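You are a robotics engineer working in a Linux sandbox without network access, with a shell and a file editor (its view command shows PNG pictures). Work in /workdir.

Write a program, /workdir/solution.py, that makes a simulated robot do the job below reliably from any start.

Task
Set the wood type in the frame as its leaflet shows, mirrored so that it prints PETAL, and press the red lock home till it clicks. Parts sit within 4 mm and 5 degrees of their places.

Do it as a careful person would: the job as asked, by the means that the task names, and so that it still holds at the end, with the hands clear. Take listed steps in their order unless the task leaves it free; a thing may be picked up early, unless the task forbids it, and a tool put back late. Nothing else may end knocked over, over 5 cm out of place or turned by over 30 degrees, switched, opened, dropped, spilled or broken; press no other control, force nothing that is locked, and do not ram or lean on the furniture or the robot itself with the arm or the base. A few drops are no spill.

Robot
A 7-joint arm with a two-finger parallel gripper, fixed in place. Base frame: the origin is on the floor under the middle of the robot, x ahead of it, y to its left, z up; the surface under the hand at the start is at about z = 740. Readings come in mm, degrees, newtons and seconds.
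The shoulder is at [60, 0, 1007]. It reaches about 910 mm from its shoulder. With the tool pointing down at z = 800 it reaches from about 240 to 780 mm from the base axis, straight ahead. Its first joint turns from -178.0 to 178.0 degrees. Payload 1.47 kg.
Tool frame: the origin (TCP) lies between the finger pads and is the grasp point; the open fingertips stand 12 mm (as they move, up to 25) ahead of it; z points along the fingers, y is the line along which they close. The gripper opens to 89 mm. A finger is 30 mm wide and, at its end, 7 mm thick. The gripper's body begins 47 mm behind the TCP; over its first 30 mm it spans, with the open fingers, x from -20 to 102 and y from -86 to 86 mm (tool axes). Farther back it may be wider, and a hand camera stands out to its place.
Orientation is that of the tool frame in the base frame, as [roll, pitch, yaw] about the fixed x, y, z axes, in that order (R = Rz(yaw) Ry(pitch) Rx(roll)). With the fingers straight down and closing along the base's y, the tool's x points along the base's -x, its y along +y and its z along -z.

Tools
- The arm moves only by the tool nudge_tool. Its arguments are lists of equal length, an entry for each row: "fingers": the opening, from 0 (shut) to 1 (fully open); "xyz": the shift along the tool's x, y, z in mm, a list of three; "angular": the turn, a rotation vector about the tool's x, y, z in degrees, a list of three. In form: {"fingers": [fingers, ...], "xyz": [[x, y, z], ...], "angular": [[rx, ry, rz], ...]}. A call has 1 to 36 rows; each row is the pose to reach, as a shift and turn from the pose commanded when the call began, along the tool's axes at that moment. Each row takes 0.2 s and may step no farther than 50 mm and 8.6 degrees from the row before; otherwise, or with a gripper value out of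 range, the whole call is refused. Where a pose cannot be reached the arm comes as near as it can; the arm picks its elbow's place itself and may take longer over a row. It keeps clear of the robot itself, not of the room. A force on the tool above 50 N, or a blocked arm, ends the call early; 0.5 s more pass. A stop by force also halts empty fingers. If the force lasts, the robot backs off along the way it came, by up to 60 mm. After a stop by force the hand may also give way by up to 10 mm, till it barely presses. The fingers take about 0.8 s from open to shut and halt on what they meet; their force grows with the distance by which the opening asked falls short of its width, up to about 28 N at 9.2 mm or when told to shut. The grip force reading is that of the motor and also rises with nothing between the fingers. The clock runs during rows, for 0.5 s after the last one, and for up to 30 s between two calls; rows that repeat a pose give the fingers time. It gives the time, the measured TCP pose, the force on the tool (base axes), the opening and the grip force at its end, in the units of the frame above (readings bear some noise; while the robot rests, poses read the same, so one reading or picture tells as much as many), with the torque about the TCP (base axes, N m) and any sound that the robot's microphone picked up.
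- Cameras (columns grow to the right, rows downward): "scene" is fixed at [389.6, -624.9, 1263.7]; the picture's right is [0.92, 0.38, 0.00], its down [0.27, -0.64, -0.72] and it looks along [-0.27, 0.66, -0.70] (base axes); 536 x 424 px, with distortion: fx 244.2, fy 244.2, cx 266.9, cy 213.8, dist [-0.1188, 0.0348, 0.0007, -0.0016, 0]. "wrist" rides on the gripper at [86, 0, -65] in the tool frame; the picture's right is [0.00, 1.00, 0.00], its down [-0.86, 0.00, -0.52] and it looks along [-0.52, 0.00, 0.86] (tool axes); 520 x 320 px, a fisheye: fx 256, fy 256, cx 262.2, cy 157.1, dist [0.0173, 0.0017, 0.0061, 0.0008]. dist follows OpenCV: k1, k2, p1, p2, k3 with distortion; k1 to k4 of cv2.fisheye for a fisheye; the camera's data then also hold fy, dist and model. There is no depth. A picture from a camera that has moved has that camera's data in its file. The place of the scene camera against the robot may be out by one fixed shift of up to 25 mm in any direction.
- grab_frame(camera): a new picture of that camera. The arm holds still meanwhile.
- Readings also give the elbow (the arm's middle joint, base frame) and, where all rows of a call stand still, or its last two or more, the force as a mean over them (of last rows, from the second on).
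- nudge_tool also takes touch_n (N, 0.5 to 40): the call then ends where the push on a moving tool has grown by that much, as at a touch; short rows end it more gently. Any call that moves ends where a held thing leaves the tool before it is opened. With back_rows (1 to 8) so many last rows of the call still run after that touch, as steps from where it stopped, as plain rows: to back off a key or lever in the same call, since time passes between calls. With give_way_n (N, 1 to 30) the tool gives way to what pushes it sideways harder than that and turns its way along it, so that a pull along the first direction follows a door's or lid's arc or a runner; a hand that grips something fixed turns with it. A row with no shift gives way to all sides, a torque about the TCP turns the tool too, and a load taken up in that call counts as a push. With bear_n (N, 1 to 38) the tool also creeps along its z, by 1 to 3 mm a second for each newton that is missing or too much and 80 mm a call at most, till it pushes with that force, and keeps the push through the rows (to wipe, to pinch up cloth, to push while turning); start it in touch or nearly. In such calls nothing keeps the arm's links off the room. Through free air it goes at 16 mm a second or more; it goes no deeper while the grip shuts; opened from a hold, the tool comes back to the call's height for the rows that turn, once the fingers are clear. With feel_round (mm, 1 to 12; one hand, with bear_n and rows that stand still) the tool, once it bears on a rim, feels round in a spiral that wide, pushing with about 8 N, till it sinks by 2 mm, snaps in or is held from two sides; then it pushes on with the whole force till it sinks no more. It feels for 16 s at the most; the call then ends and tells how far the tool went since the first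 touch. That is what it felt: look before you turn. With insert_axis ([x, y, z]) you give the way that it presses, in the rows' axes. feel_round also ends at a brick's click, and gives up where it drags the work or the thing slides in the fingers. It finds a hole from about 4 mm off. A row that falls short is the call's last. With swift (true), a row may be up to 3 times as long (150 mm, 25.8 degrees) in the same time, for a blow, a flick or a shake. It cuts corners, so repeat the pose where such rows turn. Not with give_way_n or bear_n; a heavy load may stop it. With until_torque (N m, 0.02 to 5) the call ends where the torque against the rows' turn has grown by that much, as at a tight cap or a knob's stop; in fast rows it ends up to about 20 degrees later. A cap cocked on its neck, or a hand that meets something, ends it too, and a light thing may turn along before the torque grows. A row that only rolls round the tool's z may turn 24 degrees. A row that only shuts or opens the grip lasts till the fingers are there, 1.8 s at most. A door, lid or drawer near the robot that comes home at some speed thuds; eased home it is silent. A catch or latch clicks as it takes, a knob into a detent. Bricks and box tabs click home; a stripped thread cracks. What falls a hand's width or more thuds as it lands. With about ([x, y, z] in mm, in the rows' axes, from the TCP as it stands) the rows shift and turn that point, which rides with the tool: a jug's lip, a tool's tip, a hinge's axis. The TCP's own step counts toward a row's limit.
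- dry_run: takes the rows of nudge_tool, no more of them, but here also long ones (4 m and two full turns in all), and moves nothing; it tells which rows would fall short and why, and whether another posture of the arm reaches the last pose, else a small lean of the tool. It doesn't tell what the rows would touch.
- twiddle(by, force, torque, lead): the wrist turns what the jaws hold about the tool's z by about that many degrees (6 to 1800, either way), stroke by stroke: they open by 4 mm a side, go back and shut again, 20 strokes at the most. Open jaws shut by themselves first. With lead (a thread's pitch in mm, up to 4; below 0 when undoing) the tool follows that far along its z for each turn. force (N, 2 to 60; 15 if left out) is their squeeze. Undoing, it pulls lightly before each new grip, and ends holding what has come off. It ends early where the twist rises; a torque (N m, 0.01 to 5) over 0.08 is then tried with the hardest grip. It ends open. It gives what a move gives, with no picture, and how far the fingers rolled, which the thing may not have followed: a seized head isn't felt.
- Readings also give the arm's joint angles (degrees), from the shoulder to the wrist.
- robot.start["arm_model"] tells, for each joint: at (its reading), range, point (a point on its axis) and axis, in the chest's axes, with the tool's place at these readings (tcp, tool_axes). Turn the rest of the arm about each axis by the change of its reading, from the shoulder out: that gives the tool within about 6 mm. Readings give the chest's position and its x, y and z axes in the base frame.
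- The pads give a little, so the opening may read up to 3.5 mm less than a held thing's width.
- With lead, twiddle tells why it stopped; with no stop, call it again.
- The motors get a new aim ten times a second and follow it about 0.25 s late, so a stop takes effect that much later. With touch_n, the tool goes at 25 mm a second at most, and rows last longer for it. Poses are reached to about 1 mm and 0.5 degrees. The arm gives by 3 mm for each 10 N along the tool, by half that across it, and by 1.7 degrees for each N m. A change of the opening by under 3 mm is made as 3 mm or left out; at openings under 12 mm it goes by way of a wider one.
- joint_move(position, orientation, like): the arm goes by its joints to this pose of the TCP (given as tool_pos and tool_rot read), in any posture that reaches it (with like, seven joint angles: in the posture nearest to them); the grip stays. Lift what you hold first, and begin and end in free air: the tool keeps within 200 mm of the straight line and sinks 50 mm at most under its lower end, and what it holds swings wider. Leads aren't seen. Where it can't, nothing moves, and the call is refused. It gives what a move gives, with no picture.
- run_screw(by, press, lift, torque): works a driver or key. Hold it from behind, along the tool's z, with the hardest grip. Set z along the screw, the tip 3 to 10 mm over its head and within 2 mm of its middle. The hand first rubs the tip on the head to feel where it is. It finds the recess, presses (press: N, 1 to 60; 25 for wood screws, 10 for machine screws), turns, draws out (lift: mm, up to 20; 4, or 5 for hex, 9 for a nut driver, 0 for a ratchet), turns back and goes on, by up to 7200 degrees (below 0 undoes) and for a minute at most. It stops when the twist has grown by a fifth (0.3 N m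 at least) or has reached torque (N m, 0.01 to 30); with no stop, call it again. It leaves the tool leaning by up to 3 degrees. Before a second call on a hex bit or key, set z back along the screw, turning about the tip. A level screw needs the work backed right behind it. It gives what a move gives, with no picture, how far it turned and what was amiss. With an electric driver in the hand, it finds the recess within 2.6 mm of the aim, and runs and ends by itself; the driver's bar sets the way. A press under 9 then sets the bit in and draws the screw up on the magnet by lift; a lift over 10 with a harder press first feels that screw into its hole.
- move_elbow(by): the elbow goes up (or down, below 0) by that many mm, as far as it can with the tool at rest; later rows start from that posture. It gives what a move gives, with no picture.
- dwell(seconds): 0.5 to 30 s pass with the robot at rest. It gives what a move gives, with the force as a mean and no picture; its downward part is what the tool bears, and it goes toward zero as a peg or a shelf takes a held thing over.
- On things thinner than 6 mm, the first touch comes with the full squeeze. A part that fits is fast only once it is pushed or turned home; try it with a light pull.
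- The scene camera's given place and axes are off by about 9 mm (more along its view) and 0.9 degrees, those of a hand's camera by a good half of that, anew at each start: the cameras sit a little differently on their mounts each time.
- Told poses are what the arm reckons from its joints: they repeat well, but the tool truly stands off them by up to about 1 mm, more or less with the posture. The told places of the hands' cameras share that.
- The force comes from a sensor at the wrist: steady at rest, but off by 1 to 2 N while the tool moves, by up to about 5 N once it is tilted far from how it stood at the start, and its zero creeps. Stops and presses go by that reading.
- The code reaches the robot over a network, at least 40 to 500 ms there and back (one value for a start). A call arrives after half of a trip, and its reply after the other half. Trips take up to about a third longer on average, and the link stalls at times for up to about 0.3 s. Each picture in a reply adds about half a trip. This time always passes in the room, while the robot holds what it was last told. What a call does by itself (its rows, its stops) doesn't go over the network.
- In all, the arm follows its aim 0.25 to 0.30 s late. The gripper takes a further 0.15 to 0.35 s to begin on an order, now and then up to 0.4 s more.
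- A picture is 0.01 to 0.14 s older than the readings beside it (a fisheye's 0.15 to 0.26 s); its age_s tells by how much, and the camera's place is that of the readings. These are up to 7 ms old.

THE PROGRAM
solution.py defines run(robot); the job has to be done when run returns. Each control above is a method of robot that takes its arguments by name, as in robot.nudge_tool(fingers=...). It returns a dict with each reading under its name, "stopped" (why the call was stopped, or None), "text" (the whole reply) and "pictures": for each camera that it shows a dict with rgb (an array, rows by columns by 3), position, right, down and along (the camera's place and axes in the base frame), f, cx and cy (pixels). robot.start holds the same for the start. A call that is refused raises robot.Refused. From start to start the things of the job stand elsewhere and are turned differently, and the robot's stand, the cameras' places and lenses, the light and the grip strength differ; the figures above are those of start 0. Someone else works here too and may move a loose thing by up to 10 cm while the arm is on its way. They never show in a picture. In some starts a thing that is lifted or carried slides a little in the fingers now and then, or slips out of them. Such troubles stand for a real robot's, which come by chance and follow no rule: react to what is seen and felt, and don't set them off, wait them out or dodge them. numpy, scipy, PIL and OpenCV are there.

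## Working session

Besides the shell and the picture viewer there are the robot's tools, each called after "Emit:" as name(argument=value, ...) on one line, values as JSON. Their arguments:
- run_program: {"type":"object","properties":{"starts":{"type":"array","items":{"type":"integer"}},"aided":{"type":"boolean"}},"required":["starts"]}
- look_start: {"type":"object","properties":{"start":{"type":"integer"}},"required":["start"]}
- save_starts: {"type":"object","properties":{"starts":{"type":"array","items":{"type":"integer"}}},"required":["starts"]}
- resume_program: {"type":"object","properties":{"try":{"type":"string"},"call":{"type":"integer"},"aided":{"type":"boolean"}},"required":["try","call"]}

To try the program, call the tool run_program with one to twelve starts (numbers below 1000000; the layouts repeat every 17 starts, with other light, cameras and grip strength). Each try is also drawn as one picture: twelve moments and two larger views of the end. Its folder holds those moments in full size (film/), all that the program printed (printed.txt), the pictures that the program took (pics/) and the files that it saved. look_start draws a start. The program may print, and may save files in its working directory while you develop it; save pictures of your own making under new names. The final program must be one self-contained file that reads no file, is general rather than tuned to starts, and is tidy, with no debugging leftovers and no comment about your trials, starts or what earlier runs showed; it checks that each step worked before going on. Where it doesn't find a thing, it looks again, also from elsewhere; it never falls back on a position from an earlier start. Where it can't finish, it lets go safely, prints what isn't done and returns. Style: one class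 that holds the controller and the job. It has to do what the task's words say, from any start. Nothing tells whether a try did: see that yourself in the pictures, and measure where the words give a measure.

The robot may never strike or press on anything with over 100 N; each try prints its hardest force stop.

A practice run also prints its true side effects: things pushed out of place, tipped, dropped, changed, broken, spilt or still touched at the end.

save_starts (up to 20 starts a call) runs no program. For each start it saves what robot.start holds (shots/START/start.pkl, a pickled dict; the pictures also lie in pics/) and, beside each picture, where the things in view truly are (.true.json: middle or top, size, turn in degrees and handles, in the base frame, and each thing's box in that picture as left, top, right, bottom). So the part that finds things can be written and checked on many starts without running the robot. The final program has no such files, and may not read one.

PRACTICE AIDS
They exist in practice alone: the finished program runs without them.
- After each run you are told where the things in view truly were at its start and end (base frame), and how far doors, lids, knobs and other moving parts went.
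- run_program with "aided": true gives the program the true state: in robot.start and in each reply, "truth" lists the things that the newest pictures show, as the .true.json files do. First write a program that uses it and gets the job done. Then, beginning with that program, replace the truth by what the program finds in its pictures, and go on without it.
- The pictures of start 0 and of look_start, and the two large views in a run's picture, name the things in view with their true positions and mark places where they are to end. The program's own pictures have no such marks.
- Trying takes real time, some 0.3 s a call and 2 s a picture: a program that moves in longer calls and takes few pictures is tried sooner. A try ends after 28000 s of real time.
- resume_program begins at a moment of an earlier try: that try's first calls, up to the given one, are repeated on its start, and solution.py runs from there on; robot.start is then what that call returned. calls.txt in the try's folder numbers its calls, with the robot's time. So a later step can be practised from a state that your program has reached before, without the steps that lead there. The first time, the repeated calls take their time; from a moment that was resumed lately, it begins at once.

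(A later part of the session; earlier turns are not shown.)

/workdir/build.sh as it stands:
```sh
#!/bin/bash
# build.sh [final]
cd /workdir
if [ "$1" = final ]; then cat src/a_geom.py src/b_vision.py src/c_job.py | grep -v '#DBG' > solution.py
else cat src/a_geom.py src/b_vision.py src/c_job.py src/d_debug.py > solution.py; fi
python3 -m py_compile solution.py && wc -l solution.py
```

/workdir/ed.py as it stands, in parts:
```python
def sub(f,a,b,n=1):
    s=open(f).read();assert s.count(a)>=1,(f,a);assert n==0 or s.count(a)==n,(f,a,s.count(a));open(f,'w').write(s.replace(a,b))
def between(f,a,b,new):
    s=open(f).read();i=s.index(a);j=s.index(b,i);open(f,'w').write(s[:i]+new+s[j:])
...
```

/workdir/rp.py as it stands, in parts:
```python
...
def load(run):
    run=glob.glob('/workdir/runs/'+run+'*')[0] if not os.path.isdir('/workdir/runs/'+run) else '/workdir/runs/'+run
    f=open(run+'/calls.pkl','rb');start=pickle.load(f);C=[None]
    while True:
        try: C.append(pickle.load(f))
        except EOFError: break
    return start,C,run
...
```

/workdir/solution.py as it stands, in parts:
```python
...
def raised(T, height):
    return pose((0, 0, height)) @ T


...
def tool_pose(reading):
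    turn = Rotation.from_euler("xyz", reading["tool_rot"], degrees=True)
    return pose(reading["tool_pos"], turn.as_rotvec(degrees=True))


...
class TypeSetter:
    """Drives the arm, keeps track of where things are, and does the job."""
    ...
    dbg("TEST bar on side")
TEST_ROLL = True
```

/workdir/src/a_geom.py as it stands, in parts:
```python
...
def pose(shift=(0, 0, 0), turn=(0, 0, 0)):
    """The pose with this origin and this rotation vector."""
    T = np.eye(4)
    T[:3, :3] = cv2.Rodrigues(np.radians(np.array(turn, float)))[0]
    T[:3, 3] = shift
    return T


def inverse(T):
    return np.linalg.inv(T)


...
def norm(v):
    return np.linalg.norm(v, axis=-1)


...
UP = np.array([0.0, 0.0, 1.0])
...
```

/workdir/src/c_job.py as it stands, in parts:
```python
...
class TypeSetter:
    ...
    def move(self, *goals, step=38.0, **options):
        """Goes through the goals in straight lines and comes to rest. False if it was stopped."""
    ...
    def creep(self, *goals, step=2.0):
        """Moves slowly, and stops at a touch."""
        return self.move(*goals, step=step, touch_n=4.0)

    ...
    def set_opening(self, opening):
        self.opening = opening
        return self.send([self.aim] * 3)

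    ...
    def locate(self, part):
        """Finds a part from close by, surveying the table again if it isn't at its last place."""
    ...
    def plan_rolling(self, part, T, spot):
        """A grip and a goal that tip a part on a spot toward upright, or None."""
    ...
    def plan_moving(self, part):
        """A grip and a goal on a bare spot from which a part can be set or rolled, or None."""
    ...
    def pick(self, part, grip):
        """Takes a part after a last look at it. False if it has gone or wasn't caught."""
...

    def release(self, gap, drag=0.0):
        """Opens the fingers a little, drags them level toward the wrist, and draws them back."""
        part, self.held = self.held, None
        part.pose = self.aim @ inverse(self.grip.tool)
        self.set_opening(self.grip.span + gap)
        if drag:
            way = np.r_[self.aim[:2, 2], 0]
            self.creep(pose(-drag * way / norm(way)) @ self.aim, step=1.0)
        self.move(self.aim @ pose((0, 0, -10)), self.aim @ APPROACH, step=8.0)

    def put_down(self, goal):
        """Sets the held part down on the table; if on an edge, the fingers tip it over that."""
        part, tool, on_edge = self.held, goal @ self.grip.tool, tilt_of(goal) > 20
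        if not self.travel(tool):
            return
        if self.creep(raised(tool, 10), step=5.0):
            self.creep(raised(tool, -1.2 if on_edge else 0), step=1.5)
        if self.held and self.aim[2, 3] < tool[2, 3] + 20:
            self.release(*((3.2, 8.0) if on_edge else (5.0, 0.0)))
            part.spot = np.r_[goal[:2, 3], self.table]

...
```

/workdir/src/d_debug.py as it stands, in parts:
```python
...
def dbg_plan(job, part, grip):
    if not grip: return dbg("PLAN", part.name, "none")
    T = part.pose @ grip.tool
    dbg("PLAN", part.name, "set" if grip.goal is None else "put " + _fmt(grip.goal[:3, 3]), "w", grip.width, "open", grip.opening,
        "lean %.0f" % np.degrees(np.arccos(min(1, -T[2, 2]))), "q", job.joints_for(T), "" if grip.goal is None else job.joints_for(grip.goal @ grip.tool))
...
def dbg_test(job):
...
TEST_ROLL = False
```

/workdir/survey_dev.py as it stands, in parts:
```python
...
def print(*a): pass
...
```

```bash
cd /workdir && cat src/d_debug.py; cat ed.py; cat src/b_vision.py
```

```text
import pickle, time, traceback
STOP = None
_LOG = open("log.txt", "w")
_STATE = dict(t=0, n=0, fits=[], job=None)
def _fmt(a):
    if isinstance(a, np.ndarray) and a.shape == (4, 4):
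        r = turn_of(a)
        return "[%.1f %.1f %.1f | %.1f %.1f %.1f]" % (*a[:3, 3], *r)
    if isinstance(a, np.ndarray): return np.array2string(a, precision=1, suppress_small=True)
    return str(a)
def dbg(*a):
    _LOG.write("%3d %5.0f " % (_STATE["n"], _STATE["t"]) + " ".join(_fmt(x) for x in a) + "\n"); _LOG.flush()
def dbg_fit(job, part, result, ink, views):
    _STATE["fits"].append((_STATE["n"], part.name, result.pose, result.share, result.found, ink))
def dbg_map(job, colours, bare, cloth, points):
    im = np.clip(np.exp(colours) - 8, 0, 255).astype(np.uint8)
    m = im.copy(); m[bare] = m[bare] // 2 + np.uint8([0, 0, 127]); m[cloth > 0] = (255, 0, 255)
    for i, s in enumerate(job.spots):
        cv2.circle(m, (int((s[0] - points[0, 0, 0]) / 5), int((s[1] - points[0, 0, 1]) / 5)), 3 if i == 0 else 1, (255, 0, 0), -1)
    cv2.imwrite("map.png", np.hstack([im, m])[::-1, :, ::-1])
def dbg_plan(job, part, grip):
    if not grip: return dbg("PLAN", part.name, "none")
    T = part.pose @ grip.tool
    dbg("PLAN", part.name, "set" if grip.goal is None else "put " + _fmt(grip.goal[:3, 3]), "w", grip.width, "open", grip.opening,
        "lean %.0f" % np.degrees(np.arccos(min(1, -T[2, 2]))), "q", job.joints_for(T), "" if grip.goal is None else job.joints_for(grip.goal @ grip.tool))
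class DebugRobot:
    def __init__(s, robot):
        s.r = robot; s.start = robot.start; s.Refused = robot.Refused; s.calls = []; s.t0 = time.process_time()
        s.f = open("calls.pkl", "wb"); pickle.dump(robot.start, s.f)
    def __getattr__(s, name):
        def call(**kw):
            _STATE["n"] += 1
            try: r = getattr(s.r, name)(**kw)
            except s.Refused as e:
                dbg("REFUSED", name, e); pickle.dump((name, kw, str(e)), s.f); s.f.flush(); raise
            _STATE["t"] = r.get("time_s", _STATE["t"])
            slim = {k: v for k, v in r.items() if k != "pictures"}
            slim["pictures"] = {c: {**p, "rgb": cv2.imencode(".png", np.asarray(p["rgb"]))[1]} for c, p in r.get("pictures", {}).items()}
            pickle.dump((name, kw, slim), s.f); s.f.flush()
            extra = [l for l in r["text"].split("\n") if name != "grab_frame" and l.split(":")[0] not in r and not l.startswith("joints allow")]
            if extra and not r["stopped"]: dbg("  text", extra)
            return r
        return call
    def close(s):
        dbg("END cpu %.0f" % (time.process_time() - s.t0)); pickle.dump(_STATE["fits"], open("fits.pkl", "wb"))
def dbg_test(job):
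    if not TEST_ROLL: return
    bar = job.parts[0]
    for _ in range(6):
        job.locate(bar)
        if not upright(bar.pose): break
        g = job.plan_moving(bar) if bar.spot is None else job.plan_rolling(bar, bar.pose, bar.spot)
        dbg_plan(job, bar, g)
        if job.pick(bar, g): job.put_down(g.goal)
    dbg("TEST bar on side")
TEST_ROLL = False
def sub(f,a,b,n=1):
    s=open(f).read();assert s.count(a)>=1,(f,a);assert n==0 or s.count(a)==n,(f,a,s.count(a));open(f,'w').write(s.replace(a,b))
def between(f,a,b,new):
    s=open(f).read();i=s.index(a);j=s.index(b,i);open(f,'w').write(s[:i]+new+s[j:])
A,B,C='/workdir/src/a_geom.py','/workdir/src/b_vision.py','/workdir/src/c_job.py'
# ---------------------------------------------------------------- pictures

def camera_pose(picture):
    T = pose(picture["position"])
    T[:3, :3] = Rotation.from_matrix(
        np.c_[picture["right"], picture["down"], picture["along"]]).as_matrix()
    return T


def tool_pose(reading):
    turn = Rotation.from_euler("xyz", reading["tool_rot"], degrees=True)
    return pose(reading["tool_pos"], turn.as_rotvec(degrees=True))


def make_view(picture, camera, tool, opening):
    image = np.asarray(picture["rgb"], np.float32)
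    steps = norm(cv2.blur(image[:, 1:] - image[:, :-1], (1, 3)))
    return SimpleNamespace(
        image=image, camera=camera, tool=tool, grain=max(1.0, float(np.median(steps))),
        focus=np.array([picture["f"], picture.get("fy", picture["f"])]),
        centre=np.array([picture["cx"], picture["cy"]]), dist=np.array(picture["dist"]),
        fingers=[(tool @ T, half + 2.0) for T, half in finger_boxes(opening + 4.6)], glyphs=None)


def project(view, points):
    q = (points - view.camera[:3, 3]) @ view.camera[:3, :3]
    radius = np.hypot(q[..., 0], q[..., 1]) + 1e-9
    angle = np.arctan2(radius, q[..., 2])
    bent = angle * np.polyval(np.r_[view.dist[::-1], 1], angle ** 2)
    return q[..., :2] * (bent / radius)[..., None] * view.focus + view.centre


def visible(view, points, blockers=()):
    """Which points lie well inside the picture, hidden by neither fingers nor blockers."""
    flat = points.reshape(-1, 3)
    uv = project(view, flat)
    rows, columns = view.image.shape[:2]
    seen = ((uv > 4) & (uv < (columns - 5, rows - 24))).all(1)
    seen &= norm((uv - view.centre) / view.focus) < 1.05
    seen[seen] = ~hidden(view.camera[:3, 3], flat[seen], view.fingers + list(blockers))
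    return seen.reshape(points.shape[:-1])


def nearest_views(views, T, blockers=(), count=4):
    """The nearest views that show the origin of a pose."""
    showing = [view for view in views if visible(view, T[None, :3, 3], blockers)[0]]
    return sorted(showing, key=lambda view: apart(view.camera, T)[0])[:count]


def sample(image, uv):
    """The picture's colours at a two-dimensional array of places."""
    uv = uv.astype(np.float32)
    return cv2.remap(image, uv[..., 0], uv[..., 1], cv2.INTER_CUBIC,
                     borderMode=cv2.BORDER_REPLICATE)


def log_colours(view, points):
    return np.log(np.maximum(sample(view.image, project(view, points)), 0) + 8)


def grid(low, high, z, step):
    x, y = np.meshgrid(np.arange(low[0], high[0], step), np.arange(low[1], high[1], step))
    return np.dstack([x, y, np.full(x.shape, z)])


def mosaic(views, points, blockers=(), nearness=10):
    """Log colours of a level grid, mostly from the nearest views, and where any view sees it."""
    total, weights = np.zeros(points.shape), np.zeros(points.shape[:2])
    for view in views:
        weight = (250 / norm(points - view.camera[:3, 3])) ** nearness
        weight *= visible(view, points, blockers)
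        total += log_colours(view, points) * weight[..., None]
        weights += weight
    seen = weights > 0
    colours = total / (weights[..., None] + 1e-30)
    colours[~seen] = np.median(colours[seen], axis=0) if seen.any() else 0
    return colours.astype(np.float32), seen


def disc(diameter):
    return cv2.getStructuringElement(cv2.MORPH_ELLIPSE, (diameter, diameter))


def blurred(image, sigma):
    return cv2.GaussianBlur(image, (0, 0), sigma)


def correlation(a, b):
    a, b = a - a.mean(), b - b.mean()
    return float(a @ b / (norm(a) * norm(b) + 1e-9))


# ---------------------------------------------------------------- fitting edges

def edge_offsets(thing, T, view, blockers, radius, outline=False):
    """Seeks the visible edges of a thing within a radius (pixels) of where pose T puts them.

    Returns for each sample its point, how its offset changes as the point moves, the offset,
    the sample's weight and how clear the edge is there.
    """
    eye, rows = view.camera[:3, 3], thing.hull if outline else thing.edges
    points = apply(T, rows[:, :3])
    along, face, other, bright = (rows[:, i:i + 3] @ T[:3, :3].T for i in (3, 6, 9, 12))
    sight = (eye - points) / norm(eye - points)[:, None]
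    facing_1, facing_2 = (face * sight).sum(1), (other * sight).sum(1)
    keep = np.maximum(facing_1, facing_2) > 0.12
    keep[keep] = visible(view, points[keep], solids(thing, T, -0.5) + blockers)
    if outline:
        keep &= ~hidden(eye, points - 100 * sight, solids(thing, T, -0.3))
        bright = -face - other
    else:
        bright[(np.minimum(facing_1, facing_2) > 0) & ((face * other).sum(1) < 0.5)] = 0
    points, along, bright, weight = points[keep], along[keep], bright[keep], rows[keep, 15]
    if len(points) < 3:
        return points[:0], points[:0], weight[:0], weight[:0], weight[:0]

    uv = project(view, points)
    slopes = np.stack([(project(view, points + d) - uv) * 100 for d in np.eye(3) / 100], -1)
    tangent = np.einsum("nij,nj->ni", slopes, along)
    tangent /= norm(tangent)[:, None]
    normal = tangent[:, ::-1] * (-1, 1)
    gain = np.einsum("ni,nij->nj", normal, slopes)
    sign = np.sign((gain * bright).sum(1))

    pairs = cKDTree(uv).query_pairs(5.0, output_type="ndarray")
    i, j = pairs.T
    apart = np.abs(((uv[i] - uv[j]) * normal[i]).sum(1))
    crowded = (np.abs((normal[i] * normal[j]).sum(1)) > 0.95) & (apart > 0.8) & (apart < 2.4)
    weight[pairs[crowded].ravel()] *= 0.25

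    steps = np.arange(-radius - 1, radius + 1.01, 0.5)
    line = uv[:, None] + steps[:, None] * normal[:, None]
    profile = sum(sample(view.image, line + k * tangent[:, None]) for k in (-1, 0, 1)) / 3
    change = profile[:, 2:] - profile[:, :-2]
    strength = norm(change) * (change.sum(2) * sign[:, None] >= 0)
    left, middle, right = strength[:, :-2], strength[:, 1:-1], strength[:, 2:]
    merit = ((middle > left) & (middle >= right)) * np.minimum(middle, 25)
    merit = merit * np.exp(-(steps[2:-2] / radius) ** 2)
    best = np.arange(len(uv)), merit.argmax(1)
    bend = np.minimum(left[best] - 2 * middle[best] + right[best], -1e-6)
    offset = steps[2:-2][best[1]] + np.clip(0.25 * (left[best] - right[best]) / bend, -0.5, 0.5)
    clear = (merit[best] > 0) * np.clip(middle[best] / (view.grain * 2 + 3) - 0.5, 0, 1)
    return points, gain, offset, weight, clear


def altered(view, **changes):
    return SimpleNamespace(**{**vars(view), **changes})


def fit(thing, guess, views, sigma, blockers=(), radius=5, axes=np.eye(3), mount=False,
        outline=False):
    """Fits a thing's edges to the views; sigma is the doubt about the guess, along the axes.

    Returns the pose, the share of the visible edges that were found in place, and the weight
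    of those found. With mount, the camera's place on the hand is fitted too, and is returned
    as a correction. With outline, only the rim of the thing's patch of tint is fitted, which
    is coarser but is found from farther off.
    """
    if outline:
        views = [altered(view, image=blurred(np.log(view.image + 8) @ thing.tint, 1.2)[..., None]
                         * np.float32([120] * 3), grain=0.0) for view in views]
    stiffness = np.diag(1 / np.r_[sigma, [5.0] * 3 + [0.7] * 3 if mount else [1e-4] * 6] ** 2)
    x, degree = np.zeros(12), np.pi / 180

    def state():
        turned = pose(turn=axes @ x[3:6]) @ guess
        return placed(turned, guess[:3, 3] + axes @ x[:3]), pose(x[6:9], x[9:])

    for reach in [r for r in (20, 16, 12, 10, 8, 6, 5, 4, 3, 3) if r <= radius] + [2, 2, 1.5]:
        T, correction = state()
        matrix, vector, found, shown = stiffness.copy(), -stiffness @ x, 0.0, 1e-6
        for view in views:
            view = altered(view, camera=view.camera @ correction)
            points, gain, offset, weight, clear = edge_offsets(
                thing, T, view, list(blockers), reach, outline)
            eye, camera_axes = view.camera[:3, 3], view.camera[:3, :3]
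            jacobian = np.c_[gain @ axes, np.cross(points - T[:3, 3], gain) @ axes * degree,
                             -gain @ camera_axes,
                             -np.cross(points - eye, gain) @ camera_axes * degree]
            trust = 2.0 * weight * clear / (1 + (offset / (0.25 * reach)) ** 2)
            matrix += jacobian.T @ (jacobian * trust[:, None])
            vector += jacobian.T @ (trust * offset)
            found += (weight * clear * (np.abs(offset) < 0.8)).sum()
            shown += weight.sum()
        x += np.linalg.solve(matrix, vector)
    T, correction = state()
    return SimpleNamespace(pose=T, share=found / shown, found=found, correction=correction,
                           evidence=found - 0.5 * (shown - found))


# ---------------------------------------------------------------- recognising things

def match_pattern(channels, points, step, pattern, size, angles, count=3):
    """The best places of a level pattern in a mosaic, as (score, pose).

    pattern(x, y) gives what each channel should show, and where that counts.
    """
    offsets = np.arange(-(size // step), size // step + 1) * step
    x, y = np.meshgrid(offsets, offsets)
    pad = len(offsets) // 2
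    padded = [cv2.copyMakeBorder(c - np.median(c), *[pad] * 4, cv2.BORDER_CONSTANT)
              for c in channels]
    best, best_angle = np.full(points.shape[:2], -1.0), np.zeros(points.shape[:2])
    for angle in angles:
        c, s = np.cos(np.radians(angle)), np.sin(np.radians(angle))
        shapes, mask = pattern(c * x + s * y, c * y - s * x)
        window, score = np.float32(mask / mask.sum()), 0
        for image, shape in zip(padded, shapes):
            shape = (shape - shape[mask].mean()) / shape[mask].std() * window
            mean, square, both = (cv2.matchTemplate(a, np.float32(b), cv2.TM_CCORR) for a, b
                                  in ((image, window), (image ** 2, window), (image, shape)))
            score = score + both / np.sqrt(np.maximum(square - mean ** 2, 0) + 0.04 ** 2)
        score = score / len(channels)
        best_angle[score > best] = angle
        best = np.maximum(best, score)
    results = []
    for _ in range(count):
        at = np.unravel_index(best.argmax(), best.shape)
        results.append((best[at], pose(points[at], (0, 0, best_angle[at]))))
        best[norm(points - points[at]) < 25] = -1
    return results


def within(x, y, half):
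    return (np.abs(x) < half[0]) & (np.abs(y) < half[1])


def frame_pattern(x, y):
    walls = within(x, y, WALLS) & ~within(x, y, CHANNEL)
    return (-1.0 * walls, -1.0 * within(x, y, PLATE)), within(x, y, np.add(PLATE, 16))


def leaflet_pattern(x, y):
    half = LEAFLET_WIDTH / 2
    sheet = (y > 0) & (np.abs(x) < half)
    ends = within(np.abs(x) - half, y - 15, (45, 15))
    return (-1.0 * sheet,), within(x, y, (half, 14)) | ends


def bar_pattern(x, y):
    half = np.array(BAR_SIZE[:2]) / 2 + (0, 2)
    return (1.0 * within(x, y, half),) * 2, within(x, y, half + 12)


def glyph_bank(blocks, step=1.25, size=16):
    """Templates of the blocks' faces at all turns, for find_glyphs."""
    x, y = np.meshgrid(*[np.arange(-size, size + 1) * step] * 2)
    labels, shapes, masks = [], [], []
    for block, angle in product(blocks, np.arange(0, 360, 7.5)):
        c, s = np.cos(np.radians(angle)), np.sin(np.radians(angle))
        u, v = c * x + s * y, c * y - s * x
        mask = within(u, v, block.half - 1).ravel()
        shape = sample(block.ink, np.dstack([u, v]) * 10 + 240).ravel()
        shape = (shape - shape[mask].mean()) / shape[mask].std()
        labels.append((block.name, angle))
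        masks.append(mask / mask.sum())
        shapes.append(shape * masks[-1])
    return SimpleNamespace(step=step, size=size, labels=labels,
                           shapes=np.float32(shapes).T, masks=np.float32(masks).T)


def find_glyphs(view, bank, z, blockers):
    """The printing faces that a view shows at about height z, as (score, name, face pose)."""
    eye, size = view.camera[:3, 3], bank.size
    span = min(330.0, 2.0 * (eye[2] - z))
    points = grid(eye - span, eye + span, z, bank.step)
    light = log_colours(view, points)[..., :2].mean(2)
    inked = blurred(cv2.morphologyEx(blurred(light, 0.7), cv2.MORPH_BLACKHAT, disc(15)), 5)
    likely = (inked > 0.07) & (inked > 0.55 * cv2.dilate(inked, disc(15)))
    likely &= norm(points[..., :2] - eye[:2]) < span - (size + 1) * bank.step
    likely[likely] = visible(view, points[likely], blockers)
    rows, columns = np.nonzero(likely)
    windows = np.lib.stride_tricks.sliding_window_view(np.exp(light - 5), (2 * size + 1,) * 2)
    patches = windows[rows - size, columns - size].reshape(len(rows), len(bank.masks))
    mean = patches @ bank.masks
    spread = np.maximum(patches ** 2 @ bank.masks - mean ** 2, 0) + (0.06 * mean) ** 2
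    scores = patches @ bank.shapes / np.sqrt(spread)
    best, places, found = scores.max(1), points[rows, columns], []
    while len(best) and best.max() > 0.6:
        i = best.argmax()
        name, angle = bank.labels[scores[i].argmax()]
        found.append((float(best[i]), name, pose(places[i], (0, 0, angle))))
        best[norm(places - places[i]) < 15] = 0
    return found


def ink_match(block, T, views, blockers):
    """How well the best view shows a block's glyph where pose T puts it; None if none faces it."""
    face = grid(1.2 - block.half, block.half - 1.2, INK_HEIGHT - block.half[2], 0.5)
    expected, points, matches = sample(block.ink, face[..., :2] * 10 + 240), apply(T, face), []
    for view in views:
        sight, seen = view.camera[:3, 3] - points.mean((0, 1)), visible(view, points, blockers)
        if sight @ T[:3, 2] > 0.25 * norm(sight) and seen.mean() > 0.5:
            light = np.exp(log_colours(view, points)) @ WITHOUT_GLARE
            matches.append(correlation(light[seen], expected[seen]))
    return max(matches, default=None)


def slid_to_end(bar, T, view):
    """The held bar's pose T, moved lengthwise to where its brown ends; None if that isn't seen."""
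    eye, shifts = apply(inverse(T), view.camera[:3, 3]), np.arange(-36, 36, 0.2)
    side = np.sign(eye[0])
    x, y = np.meshgrid(side * bar.half[0] + shifts, np.arange(-4, 5))
    z = np.where(side * (eye[0] - x) > 0, -1, 1) * bar.half[2]
    warmth = (log_colours(view, apply(T, np.dstack([x, y, z]))) @ WARMTH).mean(0)
    steps = side * np.convolve(warmth, np.sign(np.arange(-12, 13)) / 12, "valid")
    return T @ pose((shifts[12 + steps.argmax()], 0, 0)) if steps.max() > 0.1 else None


def painted_out(view, boxes):
    """The view with these boxes painted over in grey."""
    image = view.image.copy()
    for T, half in boxes:
        corners = project(view, box_surface(T, half, 40.0))
        cv2.fillConvexPoly(image, cv2.convexHull(np.int32(corners)), (100, 100, 100))
    return altered(view, image=image)


def find_patches(views, tint, low, high, table, blockers, count=5):
    """The middles of block-sized patches of a tint, as (strength, point), the clearest first."""
    layers = []
    for height in (9, 16, 23, 32, 43):
        points = grid(low, high, table + height, 2.5)
        value = blurred(mosaic(views, points, blockers, 3)[0] @ tint, 1)
        value = np.maximum(value, np.median(value))
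        layers.append((blurred(cv2.morphologyEx(value, cv2.MORPH_TOPHAT, disc(19)), 2.5), points))
    strength, points = (np.array(layer) for layer in zip(*layers))
    found = []
    for _ in range(count):
        at = np.unravel_index(strength.argmax(), strength.shape)
        found.append((float(strength[at]), points[at]))
        strength[norm((points - points[at])[..., :2]) < 26] = 0
    return found


def box_poses(part, middle, views):
    """The poses, level and tilted, in which a part about a point best fills its patch of tint."""
    probes = 0.9 * part.half * [p for p in product((-1, 0, 1), repeat=3) if np.abs(p).sum() > 1]
    tints = [(view, blurred(np.log(view.image + 8) @ part.tint, 2.5)) for view in views]
    tilts = [pose(turn=apply(pose(turn=(0, 0, way)), (tilt, 0, 0)))
             for tilt in (18, 36) for way in range(0, 360, 45)]
    poses = []
    for side, leans in product(((0, 0, 0), (90, 0, 0), (0, 90, 0)), ([np.eye(4)], tilts)):
        options = [pose(middle, (0, 0, yaw)) @ lean @ pose(turn=side)
                   for yaw in np.arange(0, 180, 10) for lean in leans]
        points = np.array([apply(T, probes) for T in options])
        filled = sum(sample(tint, project(view, points)).mean(1) for view, tint in tints)
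        poses.append(options[np.argmax(filled)])
    return poses
```

```bash
cd /workdir && cp -r src src_ctx6 && python3 - <<'E'
from ed import *
between(C,'    def release(self, gap, drag=0.0):','        self.move(self.aim @ pose((0, 0, -10))','''    def release(self, gap, drag=0.0):
        """Opens the fingers a little, drags them up a slope toward the wrist, and draws back."""
        part, self.held = self.held, None
        part.pose = self.aim @ inverse(self.grip.tool)
        self.set_opening(self.grip.span + gap)
        if drag:
            way = -np.r_[self.aim[:2, 2], 0]
            self.creep(pose(drag * (way / norm(way) + 0.42 * UP)) @ self.aim, step=1.0)
''')
sub(C,'(3.2, 8.0) if on_edge','(3.2, 9.0) if on_edge')
D='/workdir/src/d_debug.py'
between(D,'def dbg_test(job):','TEST_ROLL = False','''def dbg_test(job):
    if not TEST_ROLL: return
    bar = job.parts[0]
    for _ in range(9):
        job.locate(bar)
        bar.tried = []
        g = job.plan_moving(bar) if bar.spot is None else job.plan_rolling(bar, bar.pose, bar.spot)
        dbg_plan(job, bar, g)
        if g and job.pick(bar, g): job.put_down(g.goal)
    job.locate(bar)
    raise RuntimeError("test over")
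''')
sub(D,'TEST_ROLL = False','TEST_ROLL = True')
E
./build.sh
```

```text
1767 solution.py
```

Emit:
run_program(starts=[56,7])

```text
start 56: the program ran to its end; ended at 614 s after 233 calls; force stops 0; side effects: none; picture: runs/021_start56/film.png
truly, at the start (base frame, mm): type frame middle [558.0, -33.0, 749.0], turned 128.0 degrees; fern ornament block middle [516.0, -270.0, 758.0], turned 84.0 degrees; letter l block middle [643.0, 143.0, 758.0], turned -23.0 degrees; letter a block middle [548.0, 279.0, 758.0], turned 167.0 degrees; letter t block middle [471.0, 401.0, 752.0], turned -19.0 degrees; letter e block middle [488.0, -214.0, 758.0], turned -19.0 degrees; letter p block middle [520.0, 225.0, 758.0], turned -90.0 degrees; tulip ornament block middle [605.0, 190.0, 758.0], turned -90.0 degrees; spacing bar middle [610.0, -295.0, 754.0], turned -90.0 degrees; red spring lock middle [505.0, -480.0, 749.0], turned -24.0 degrees; type block board middle [565.0, 225.0, 744.0], turned -90.0 degrees
truly, at the end (base frame, mm): type frame middle [558.0, -33.0, 749.0], turned 128.0 degrees; fern ornament block middle [516.0, -270.0, 758.0], turned 84.0 degrees; letter l block middle [643.0, 143.0, 758.0], turned -23.0 degrees; letter t block middle [471.0, 401.0, 752.0], turned -19.0 degrees; letter e block middle [488.0, -214.0, 758.0], turned -19.0 degrees; letter p block middle [520.0, 225.0, 758.0], turned -90.0 degrees; tulip ornament block middle [605.0, 190.0, 758.0], turned -90.0 degrees; spacing bar middle [414.0, -85.0, 747.0], turned -21.0 degrees; red spring lock middle [505.0, -480.0, 749.0], turned -24.0 degrees; type lock board middle [565.0, -295.0, 744.0], turned -90.0 degrees; type block board middle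 [565.0, 225.0, 744.0], turned -90.0 degrees; type setting leaflet middle [812.0, 15.0, 873.0], turned -91.0 degrees
Stopped: test over.
Not done: not seen in place are bar, fern, L, A, T, E, P, tulip, lock.
Not done: the lock isn't pressed home.

start 7: the program ran to its end; ended at 572 s after 236 calls; force stops 0; side effects: none; picture: runs/021_start7/film.png
truly, at the start (base frame, mm): type frame middle [661.0, -82.0, 749.0], turned -85.0 degrees; fern ornament block middle [663.0, -329.0, 758.0], turned 30.0 degrees; letter l block middle [602.0, 214.0, 758.0], turned -10.0 degrees; letter a block middle [681.0, 220.0, 758.0], turned 175.0 degrees; letter t block middle [597.0, 321.0, 752.0], turned -140.0 degrees; letter e block middle [506.0, -155.0, 752.0], turned -114.0 degrees; letter p block middle [654.0, 157.0, 758.0], turned 60.0 degrees; tulip ornament block middle [711.0, 140.0, 758.0], turned -95.0 degrees; spacing bar middle [710.0, -345.0, 754.0], turned -90.0 degrees; red spring lock middle [540.0, -298.0, 749.0], turned 56.0 degrees; type block board middle [674.0, 178.0, 744.0], turned -95.0 degrees
truly, at the end (base frame, mm): type frame middle [661.0, -82.0, 749.0], turned -85.0 degrees; fern ornament block middle [663.0, -329.0, 758.0], turned 30.0 degrees; letter l block middle [602.0, 214.0, 758.0], turned -10.0 degrees; letter a block middle [681.0, 220.0, 758.0], turned 175.0 degrees; letter e block middle [506.0, -155.0, 752.0], turned -114.0 degrees; letter p block middle [654.0, 157.0, 758.0], turned 60.0 degrees; tulip ornament block middle [711.0, 140.0, 758.0], turned -95.0 degrees; spacing bar middle [510.0, -26.0, 747.0], turned -65.0 degrees; red spring lock middle [540.0, -298.0, 749.0], turned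 56.0 degrees; type block board middle [674.0, 178.0, 744.0], turned -95.0 degrees; type lock board middle [665.0, -345.0, 744.0], turned -90.0 degrees; type setting leaflet middle [898.0, -98.0, 873.0], turned -90.0 degrees
Stopped: test over.
Not done: not seen in place are bar, fern, L, A, T, E, P, tulip, lock.
Not done: the lock isn't pressed home.
```

```bash
cd /workdir && for s in 56 7; do echo == $s; grep -E 'seen bar 2|PLAN|stop|LOST' runs/021_start$s/log.txt | cut -c1-190 ; done
```

```text
== 56
 44    87   stop stopped in row 7: the force on the tool chang 6.5 0.1 [-0.2, -0.1, 0.5] 0.0
 50   112 seen bar 2 0.8 271 [610.8 -293.5 753.5 | -0.7 -1.0 90.1] up 2+1 tilt 1.1
 50   112 PLAN bar put [415.  -85.  747.8] w 14.0 open 28.0 lean 0 q [ -28.1   42.8    0.    87.8   -0.    49.4 -118.2] [-13.5   4.4   0.  150.8  -0.   24.8 -98.2]
 59   136   stop stopped in row 7: the force on the tool chang 3.1 0.1 [-0.2, 0.6, 0.1] 14.1
 65   148 seen bar 2 0.98 398 [414.7 -85.6 747.3 | -0.1 -0.1 84.7] up 2+1 tilt 0.2
 65   148 PLAN bar put [415.  -85.  750.4] w 14.0 open 28.0 lean 0 q [-13.6   3.5   0.  150.8  -0.   25.7 -98.3] [-11.   30.3   0.  111.   -3.6  75.6 -93.8]
 81   188 seen bar 2 0.99 395 [422.5 -86.3 746.9 | 71.2 65.2 65.8] up 1+1 tilt 0.5
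 85   199 PLAN bar put [415.  -85.  750.5] w 16.0 open 30.0 lean 0 q [-13.4   5.    0.  149.3  -0.   25.7  81.6] [-32.8  13.3   0.  140.5  47.9  50.5 -56.9]
101   242 seen bar 2 0.95 394 [416.1 -79.2 746.6 | 15.4 118.0 120.6] up 1+1 tilt 1.2
106   257 PLAN bar put [415.  -85.  750.5] w 16.0 open 30.0 lean 0 q [-12.5   3.9   0.  150.8  -0.   25.3   2.3] [-32.8  13.1   0.  140.9  48.4  50.2 -56.8]
115   285   stop stopped in row 10: the force on the tool chan 1.8 0.3 [-0.2, -0.1, 0.4] 16.0
122   300 seen bar 2 0.95 387 [416.2 -77.8 746.5 | 16.5 117.4 120.0] up 1+1 tilt 1.2
127   316 PLAN bar put [415.  -85.  750.5] w 16.0 open 30.0 lean 0 q [-12.3   3.8   0.  150.8  -0.   25.4   3.6] [-32.8  12.7   0.  141.5  49.5  49.6 -56.6]
136   343   stop stopped in row 10: the force on the tool chan 0.5 0.3 [0.4, -0.3, 0.8] 16.0
143   359 seen bar 2 0.95 390 [415.7 -79.4 746.5 | 17.8 116.5 119.1] up 1+1 tilt 1.3
148   374 PLAN bar put [415.  -85.  750.5] w 16.0 open 30.0 lean 0 q [-12.6   3.8   0.  150.9  -0.   25.3   4.8] [-32.8  12.4   0.  142.   50.5  49.  -56.4]
164   418 seen bar 2 0.96 389 [414.8 -79.5 746.6 | 18.6 115.9 118.3] up 1+1 tilt 1.2
169   433 PLAN bar put [415.  -85.  750.5] w 16.0 open 30.0 lean 0 q [-12.6   3.8   0.  151.   -0.   25.3   5.9] [-32.7  12.1   0.  142.5  51.3  48.5 -56.2]
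185   477 seen bar 2 0.96 392 [415.7 -80.5 746.8 | 19.7 115.6 117.8] up 1+1 tilt 1.1
190   492 PLAN bar put [415.  -85.  750.5] w 16.0 open 30.0 lean 0 q [-12.7   3.8   0.  150.8  -0.   25.4   6.7] [-32.7  11.9   0.  142.9  52.   48.2 -56.1]
199   519   stop stopped in row 9: the force on the tool chang 1.5 0.1 [-0.3, -0.7, 1.2] 16.0
206   535 seen bar 2 0.95 386 [416.4 -78.3 746.1 | 19.8 114.9 117.4] up 1+1 tilt 1.4
211   550 PLAN bar put [415.  -85.  750.5] w 16.0 open 30.0 lean 0 q [-12.4   4.    0.  150.7  -0.   25.3   7.8] [-32.7  11.6   0.  143.4  52.9  47.6 -56. ]
227   593 seen bar 2 0.96 397 [414.1 -84.5 746.6 | 21.3 114.7 116.5] up 1+1 tilt 0.9
== 7
 44    79   stop stopped in row 8: the force on the tool chang 6.3 0.2 [-0.1, 0.0, 1.1] 0.0
 50   102 seen bar 2 0.63 265 [709.8 -343.9 753.7 | -0.5 -0.9 90.4] up 2+1 tilt 1.0
 50   102 PLAN bar put [505. -30. 748.] w 14.0 open 28.0 lean 0 q [ -24.4   66.3    0.    45.3    0.    68.4 -114.8] [   2.1   13.     0.   138.5    0.    28.5 -112.4]
 65   136 seen bar 2 0.87 336 [505.3 -29.5 747.9 | 0.2 0.3 114.9] up 2+1 tilt 0.3
 65   136 PLAN bar put [505.  -30.  750.6] w 14.0 open 28.0 lean 0 q [  -3.8   15.3    0.   133.8    0.    30.9 -118.7] [   3.5   41.1    0.    92.4  -12.7   81.7 -105.4]
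 81   173 seen bar 2 0.87 362 [511.1 -27.1 747.0 | 55.6 87.5 87.2] up 1+1 tilt 0.2
 85   184 PLAN bar put [505.  -30.  750.7] w 16.0 open 30.0 lean 0 q [ -3.5  16.4   0.  132.6   0.   31.   61.4] [ -6.3  11.3   0.  144.3 114.2  19.9 -51.2]
101   224 seen bar 2 0.86 357 [509.1 -26.1 746.7 | 55.6 87.8 87.2] up 1+1 tilt 0.4
106   238 PLAN bar put [505.  -30.  750.7] w 16.0 open 30.0 lean 0 q [ -3.3  16.2   0.  133.    0.   30.8  61.4] [ -6.4  11.3   0.  144.3 114.1  19.9 -51.2]
122   278 seen bar 2 0.85 351 [510.5 -25.9 746.4 | 55.7 87.7 87.2] up 1+1 tilt 0.3
127   291 PLAN bar put [505.  -30.  750.7] w 16.0 open 30.0 lean 0 q [ -3.3  16.4   0.  132.7   0.   30.9  61.5] [ -6.3  11.3   0.  144.3 114.3  19.9 -51.2]
143   332 seen bar 2 0.83 344 [509.1 -26.4 746.3 | 55.7 87.8 87.1] up 1+1 tilt 0.5
148   346 PLAN bar put [505.  -30.  750.7] w 16.0 open 30.0 lean 0 q [ -3.4  16.2   0.  133.    0.   30.9  61.4] [ -6.4  11.3   0.  144.3 114.1  19.9 -51.2]
164   386 seen bar 2 0.85 351 [511.1 -26.5 746.3 | 55.7 87.8 87.1] up 1+1 tilt 0.4
169   400 PLAN bar put [505.  -30.  750.7] w 16.0 open 30.0 lean 0 q [ -3.4  16.4   0.  132.5   0.   31.   61.4] [ -6.4  11.3   0.  144.3 114.1  19.9 -51.2]
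185   440 seen bar 2 0.85 353 [511.4 -26.2 746.5 | 55.6 87.7 87.3] up 1+1 tilt 0.3
190   454 PLAN bar put [505.  -30.  750.7] w 16.0 open 30.0 lean 0 q [ -3.3  16.5   0.  132.5   0.   31.   61.3] [ -6.4  11.3   0.  144.3 114.   19.9 -51.1]
206   494 seen bar 2 0.84 345 [510.0 -26.6 746.4 | 55.7 87.5 87.1] up 1+1 tilt 0.2
211   508 PLAN bar put [505.  -30.  750.7] w 16.0 open 30.0 lean 0 q [ -3.4  16.3   0.  132.8   0.   30.9  61.5] [ -6.3  11.3   0.  144.3 114.3  19.8 -51.2]
227   548 seen bar 2 0.85 350 [509.0 -26.2 746.8 | 55.8 87.5 87.0] up 1+1 tilt 0.3
```

```bash
cd /workdir && sed -n 86,102p runs/021_start56/calls.txt | cut -c1-200; python3 - <<'E'
import pickle,numpy as np
f=open('/workdir/runs/021_start56/calls.pkl','rb');st=pickle.load(f);n=0
while True:
    try: c=pickle.load(f)
    except EOFError: break
    n+=1
    if 88<=n<=99 and not isinstance(c[2],str):
        r=c[2];print(n,c[0],len(c[1].get('xyz',[])),r.get('tool_pos'),r.get('tool_rot'),r.get('gripper_width'),r.get('contact_force'),r.get('stopped'))
E
```

```text
86 206.4 s nudge_tool
87 208.3 s nudge_tool
88 208.6 s grab_frame
89 211.8 s nudge_tool
90 213.8 s nudge_tool
91 215.9 s nudge_tool
92 220.4 s nudge_tool
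93 223.2 s nudge_tool
94 226.0 s nudge_tool
95 228.1 s nudge_tool
96 231.3 s nudge_tool
97 233.5 s nudge_tool
98 237.1 s nudge_tool
99 237.4 s grab_frame
100 242.0 s nudge_tool
101 242.3 s grab_frame
102 250.3 s nudge_tool
88 grab_frame 0 None None None None None
89 nudge_tool 11 [421.6, -87.8, 773.9] [-180.0, 0.0, -95.1] 30.8 [-0.3, 0.0, 0.0] None
90 nudge_tool 3 [421.9, -87.8, 772.7] [-180.0, 0.0, -95.1] 16.0 [0.0, -0.2, -0.1] None
91 nudge_tool 6 [421.7, -87.8, 785.3] [-179.9, 0.0, -95.1] 16.0 [0.0, 0.1, -0.2] None
92 nudge_tool 18 [409.8, -100.4, 819.4] [-143.0, -0.2, -14.9] 16.0 [0.1, 0.0, -0.2] None
93 nudge_tool 10 [410.3, -100.5, 781.4] [-143.0, -0.2, -14.9] 16.0 [-0.1, 0.0, -0.3] None
94 nudge_tool 10 [410.3, -100.6, 770.4] [-143.0, -0.1, -14.9] 16.0 [0.1, 0.2, 0.4] None
95 nudge_tool 3 [410.3, -100.5, 770.3] [-143.0, -0.1, -14.9] 19.9 [0.0, 0.2, 0.1] None
96 nudge_tool 12 [408.3, -109.2, 773.8] [-143.0, -0.1, -14.9] 19.9 [0.0, 0.1, 0.1] None
97 nudge_tool 7 [404.4, -124.1, 794.7] [-143.0, -0.1, -14.9] 19.9 [-0.2, -0.6, -0.5] None
98 nudge_tool 13 [414.3, -85.5, 830.1] [-179.7, 0.1, 31.6] 88.0 [-0.3, -0.2, 0.1] None
99 grab_frame 0 None None None None None
```

```bash
cd /workdir && cat > exp.py <<'E'

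def run(robot):
    job = TypeSetter.__new__(TypeSetter)
    job.robot, job.reading, job.held, job.clicked = robot, robot.start, None, False
    job.aim, job.bias, job.opening = tool_pose(robot.start), np.zeros(6), 5.5
    ims = []
    def snap(tag):
        im = np.array(robot.grab_frame(camera="wrist")["pictures"]["wrist"]["rgb"])[60:320, 160:360]
        im = cv2.resize(im, None, fx=2, fy=2, interpolation=cv2.INTER_CUBIC)
        cv2.putText(im, tag, (5, 20), 0, 0.7, (255, 0, 0), 2); ims.append(im)
        print(tag, job.reading["tool_pos"], job.reading["gripper_width"], job.reading["contact_force"], job.reading["stopped"])
    job.creep(raised(job.aim, -11), step=1.5); snap("down")
    job.set_opening(19.2); snap("open")
    way = -np.r_[job.aim[:2, 2], 0]; way /= norm(way)
    for i in range(6):
        job.creep(pose(2 * (way + SLOPE * UP)) @ job.aim, step=1.0); snap("drag %d" % (2 * i + 2))
    cv2.imwrite("exp.png", np.vstack([np.hstack(ims[:4]), np.hstack(ims[4:8])])[..., ::-1])
SLOPE = 0.0
E
./build.sh final; cat exp.py >> solution.py
```

```text
1672 solution.py
```

Emit:
resume_program(try="021_start56", call=93)

```text
start 56: the program ran to its end; ended at 242 s after 16 calls; force stops 0; side effects: none; picture: runs/022_start56/film.png
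truly, at the start (base frame, mm): type frame middle [558.0, -33.0, 749.0], turned 128.0 degrees; fern ornament block middle [516.0, -270.0, 758.0], turned 84.0 degrees; letter l block middle [643.0, 143.0, 758.0], turned -23.0 degrees; letter a block middle [548.0, 279.0, 758.0], turned 167.0 degrees; letter t block middle [471.0, 401.0, 752.0], turned -19.0 degrees; letter e block middle [488.0, -214.0, 758.0], turned -19.0 degrees; letter p block middle [520.0, 225.0, 758.0], turned -90.0 degrees; tulip ornament block middle [605.0, 190.0, 758.0], turned -90.0 degrees; spacing bar middle [610.0, -295.0, 754.0], turned -90.0 degrees; red spring lock middle [505.0, -480.0, 749.0], turned -24.0 degrees; type block board middle [565.0, 225.0, 744.0], turned -90.0 degrees
truly, at the end (base frame, mm): type frame middle [558.0, -33.0, 749.0], turned 128.0 degrees; fern ornament block middle [516.0, -270.0, 758.0], turned 84.0 degrees; letter l block middle [643.0, 143.0, 758.0], turned -23.0 degrees; letter a block middle [548.0, 279.0, 758.0], turned 167.0 degrees; letter t block middle [471.0, 401.0, 752.0], turned -19.0 degrees; letter e block middle [488.0, -214.0, 758.0], turned -19.0 degrees; letter p block middle [520.0, 225.0, 758.0], turned -90.0 degrees; tulip ornament block middle [605.0, 190.0, 758.0], turned -90.0 degrees; spacing bar middle [415.0, -80.0, 747.0], turned -15.0 degrees; red spring lock middle [505.0, -480.0, 749.0], turned -24.0 degrees; type lock board middle [565.0, -295.0, 744.0], turned -90.0 degrees; type block board middle [565.0, 225.0, 744.0], turned -90.0 degrees; type setting leaflet middle [812.0, 15.0, 873.0], turned -91.0 degrees
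down [410.4, -100.9, 770.5] 16.0 [0.0, -0.1, 0.2] None
open [410.3, -100.9, 770.4] 19.9 [-0.4, -0.1, 0.1] None
drag 2 [410.3, -101.9, 770.4] 19.9 [-0.1, 0.0, 0.0] None
drag 4 [409.6, -104.2, 770.4] 19.9 [-0.5, 0.0, 0.1] None
drag 6 [409.1, -106.5, 770.4] 19.9 [0.0, -0.4, 0.1] None
drag 8 [408.5, -108.4, 770.4] 19.9 [0.0, 0.1, 0.3] None
drag 10 [408.2, -109.9, 770.3] 19.9 [-0.1, 0.0, 0.2] None
drag 12 [407.5, -112.3, 770.2] 19.9 [0.0, -0.4, 0.0] None
```

```bash
cd /workdir && ls runs/022_start56; cp runs/022_start56/exp.png pics/m.png
```

```text
calls.txt
exp.png
film
film.png
pics
printed.txt
solution.py
```

View /workdir/runs/022_start56/exp.png

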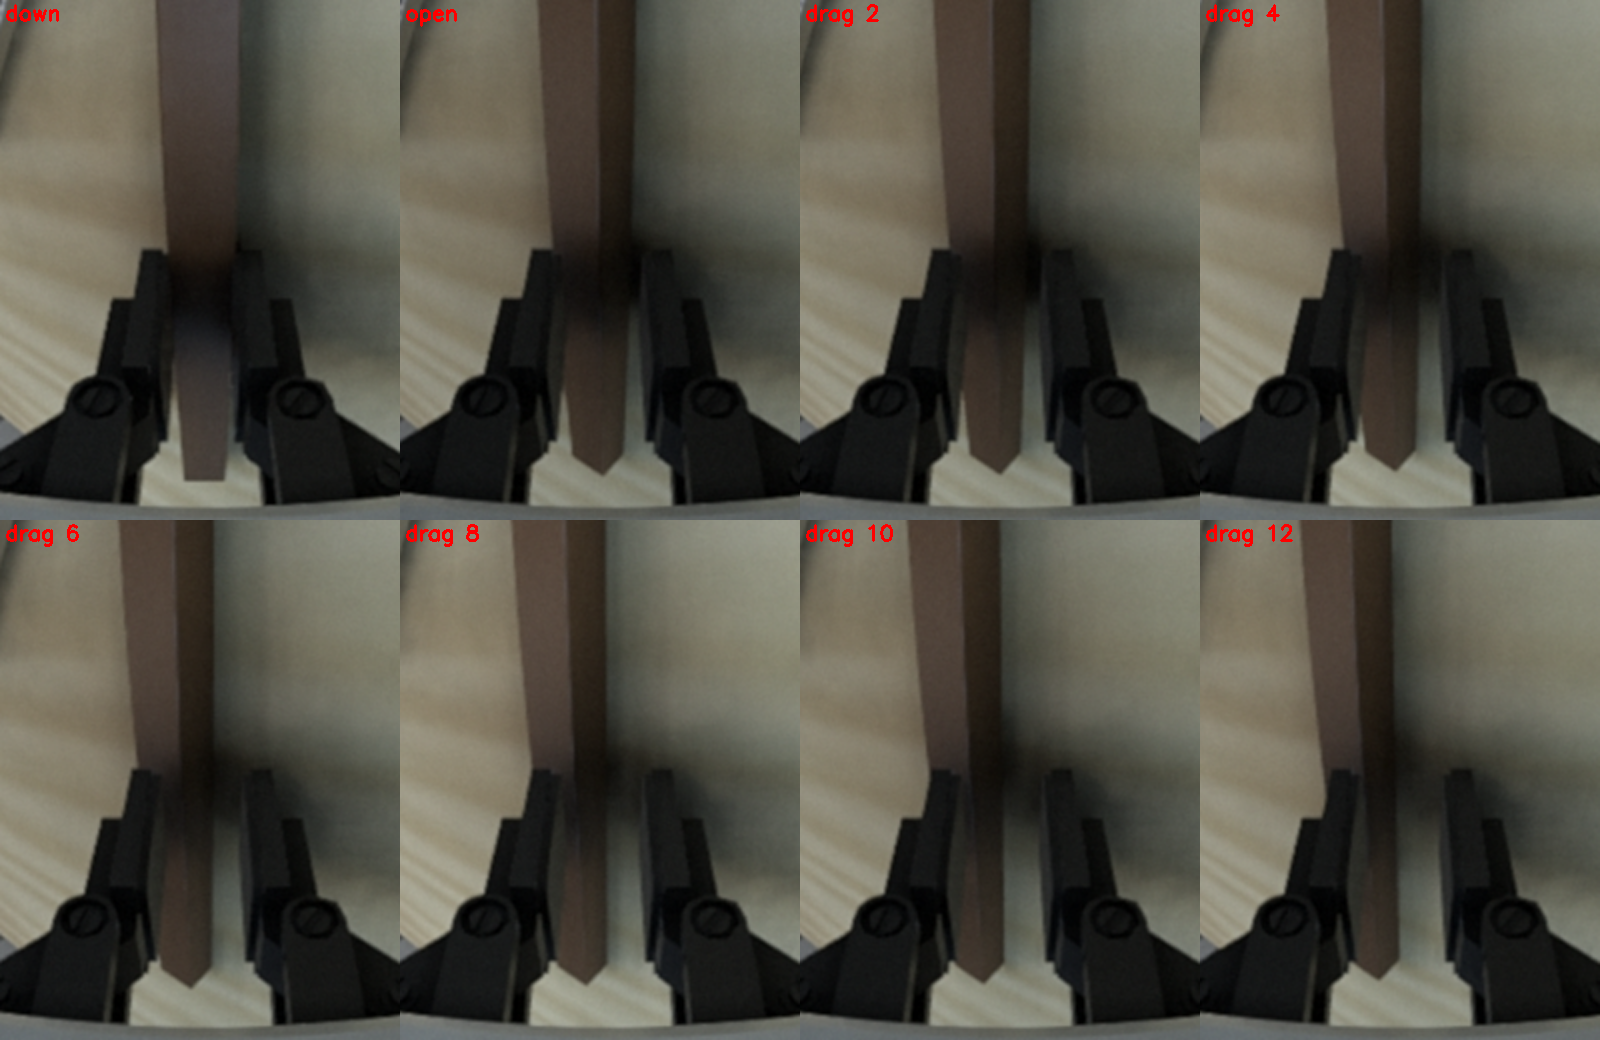

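```bash
cd /workdir && sed -i 's/set_opening(19.2)/set_opening(16.8)/' exp.py && ./build.sh final; cat exp.py >> solution.py
```

```text
1672 solution.py
```

Emit:
resume_program(try="021_start56", call=93)

```text
start 56: the program ran to its end; ended at 242 s after 16 calls; force stops 0; side effects: none; picture: runs/023_start56/film.png
truly, at the start (base frame, mm): type frame middle [558.0, -33.0, 749.0], turned 128.0 degrees; fern ornament block middle [516.0, -270.0, 758.0], turned 84.0 degrees; letter l block middle [643.0, 143.0, 758.0], turned -23.0 degrees; letter a block middle [548.0, 279.0, 758.0], turned 167.0 degrees; letter t block middle [471.0, 401.0, 752.0], turned -19.0 degrees; letter e block middle [488.0, -214.0, 758.0], turned -19.0 degrees; letter p block middle [520.0, 225.0, 758.0], turned -90.0 degrees; tulip ornament block middle [605.0, 190.0, 758.0], turned -90.0 degrees; spacing bar middle [610.0, -295.0, 754.0], turned -90.0 degrees; red spring lock middle [505.0, -480.0, 749.0], turned -24.0 degrees; type block board middle [565.0, 225.0, 744.0], turned -90.0 degrees
truly, at the end (base frame, mm): type frame middle [558.0, -33.0, 749.0], turned 128.0 degrees; fern ornament block middle [516.0, -270.0, 758.0], turned 84.0 degrees; letter l block middle [643.0, 143.0, 758.0], turned -23.0 degrees; letter a block middle [548.0, 279.0, 758.0], turned 167.0 degrees; letter t block middle [471.0, 401.0, 752.0], turned -19.0 degrees; letter e block middle [488.0, -214.0, 758.0], turned -19.0 degrees; letter p block middle [520.0, 225.0, 758.0], turned -90.0 degrees; tulip ornament block middle [605.0, 190.0, 758.0], turned -90.0 degrees; spacing bar middle [415.0, -80.0, 747.0], turned -15.0 degrees; red spring lock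 middle [505.0, -480.0, 749.0], turned -24.0 degrees; type lock board middle [565.0, -295.0, 744.0], turned -90.0 degrees; type block board middle [565.0, 225.0, 744.0], turned -90.0 degrees; type setting leaflet middle [812.0, 15.0, 873.0], turned -91.0 degrees
down [410.2, -100.8, 770.4] 16.0 [-0.1, -0.1, 0.1] None
open [410.2, -100.8, 770.4] 18.1 [-0.4, -0.2, -0.3] None
drag 2 [410.2, -102.1, 770.4] 18.1 [-0.4, -0.1, -0.1] None
drag 4 [409.7, -103.9, 770.3] 18.1 [-0.3, 0.1, -0.6] None
drag 6 [409.2, -106.2, 770.4] 18.1 [-0.2, -0.2, -0.5] None
drag 8 [408.6, -108.4, 770.4] 18.1 [-0.2, -0.3, -0.4] None
drag 10 [407.9, -110.4, 770.2] 18.1 [-0.2, 0.0, -0.1] None
drag 12 [407.9, -111.9, 770.2] 18.1 [0.2, -0.2, 0.0] None
```

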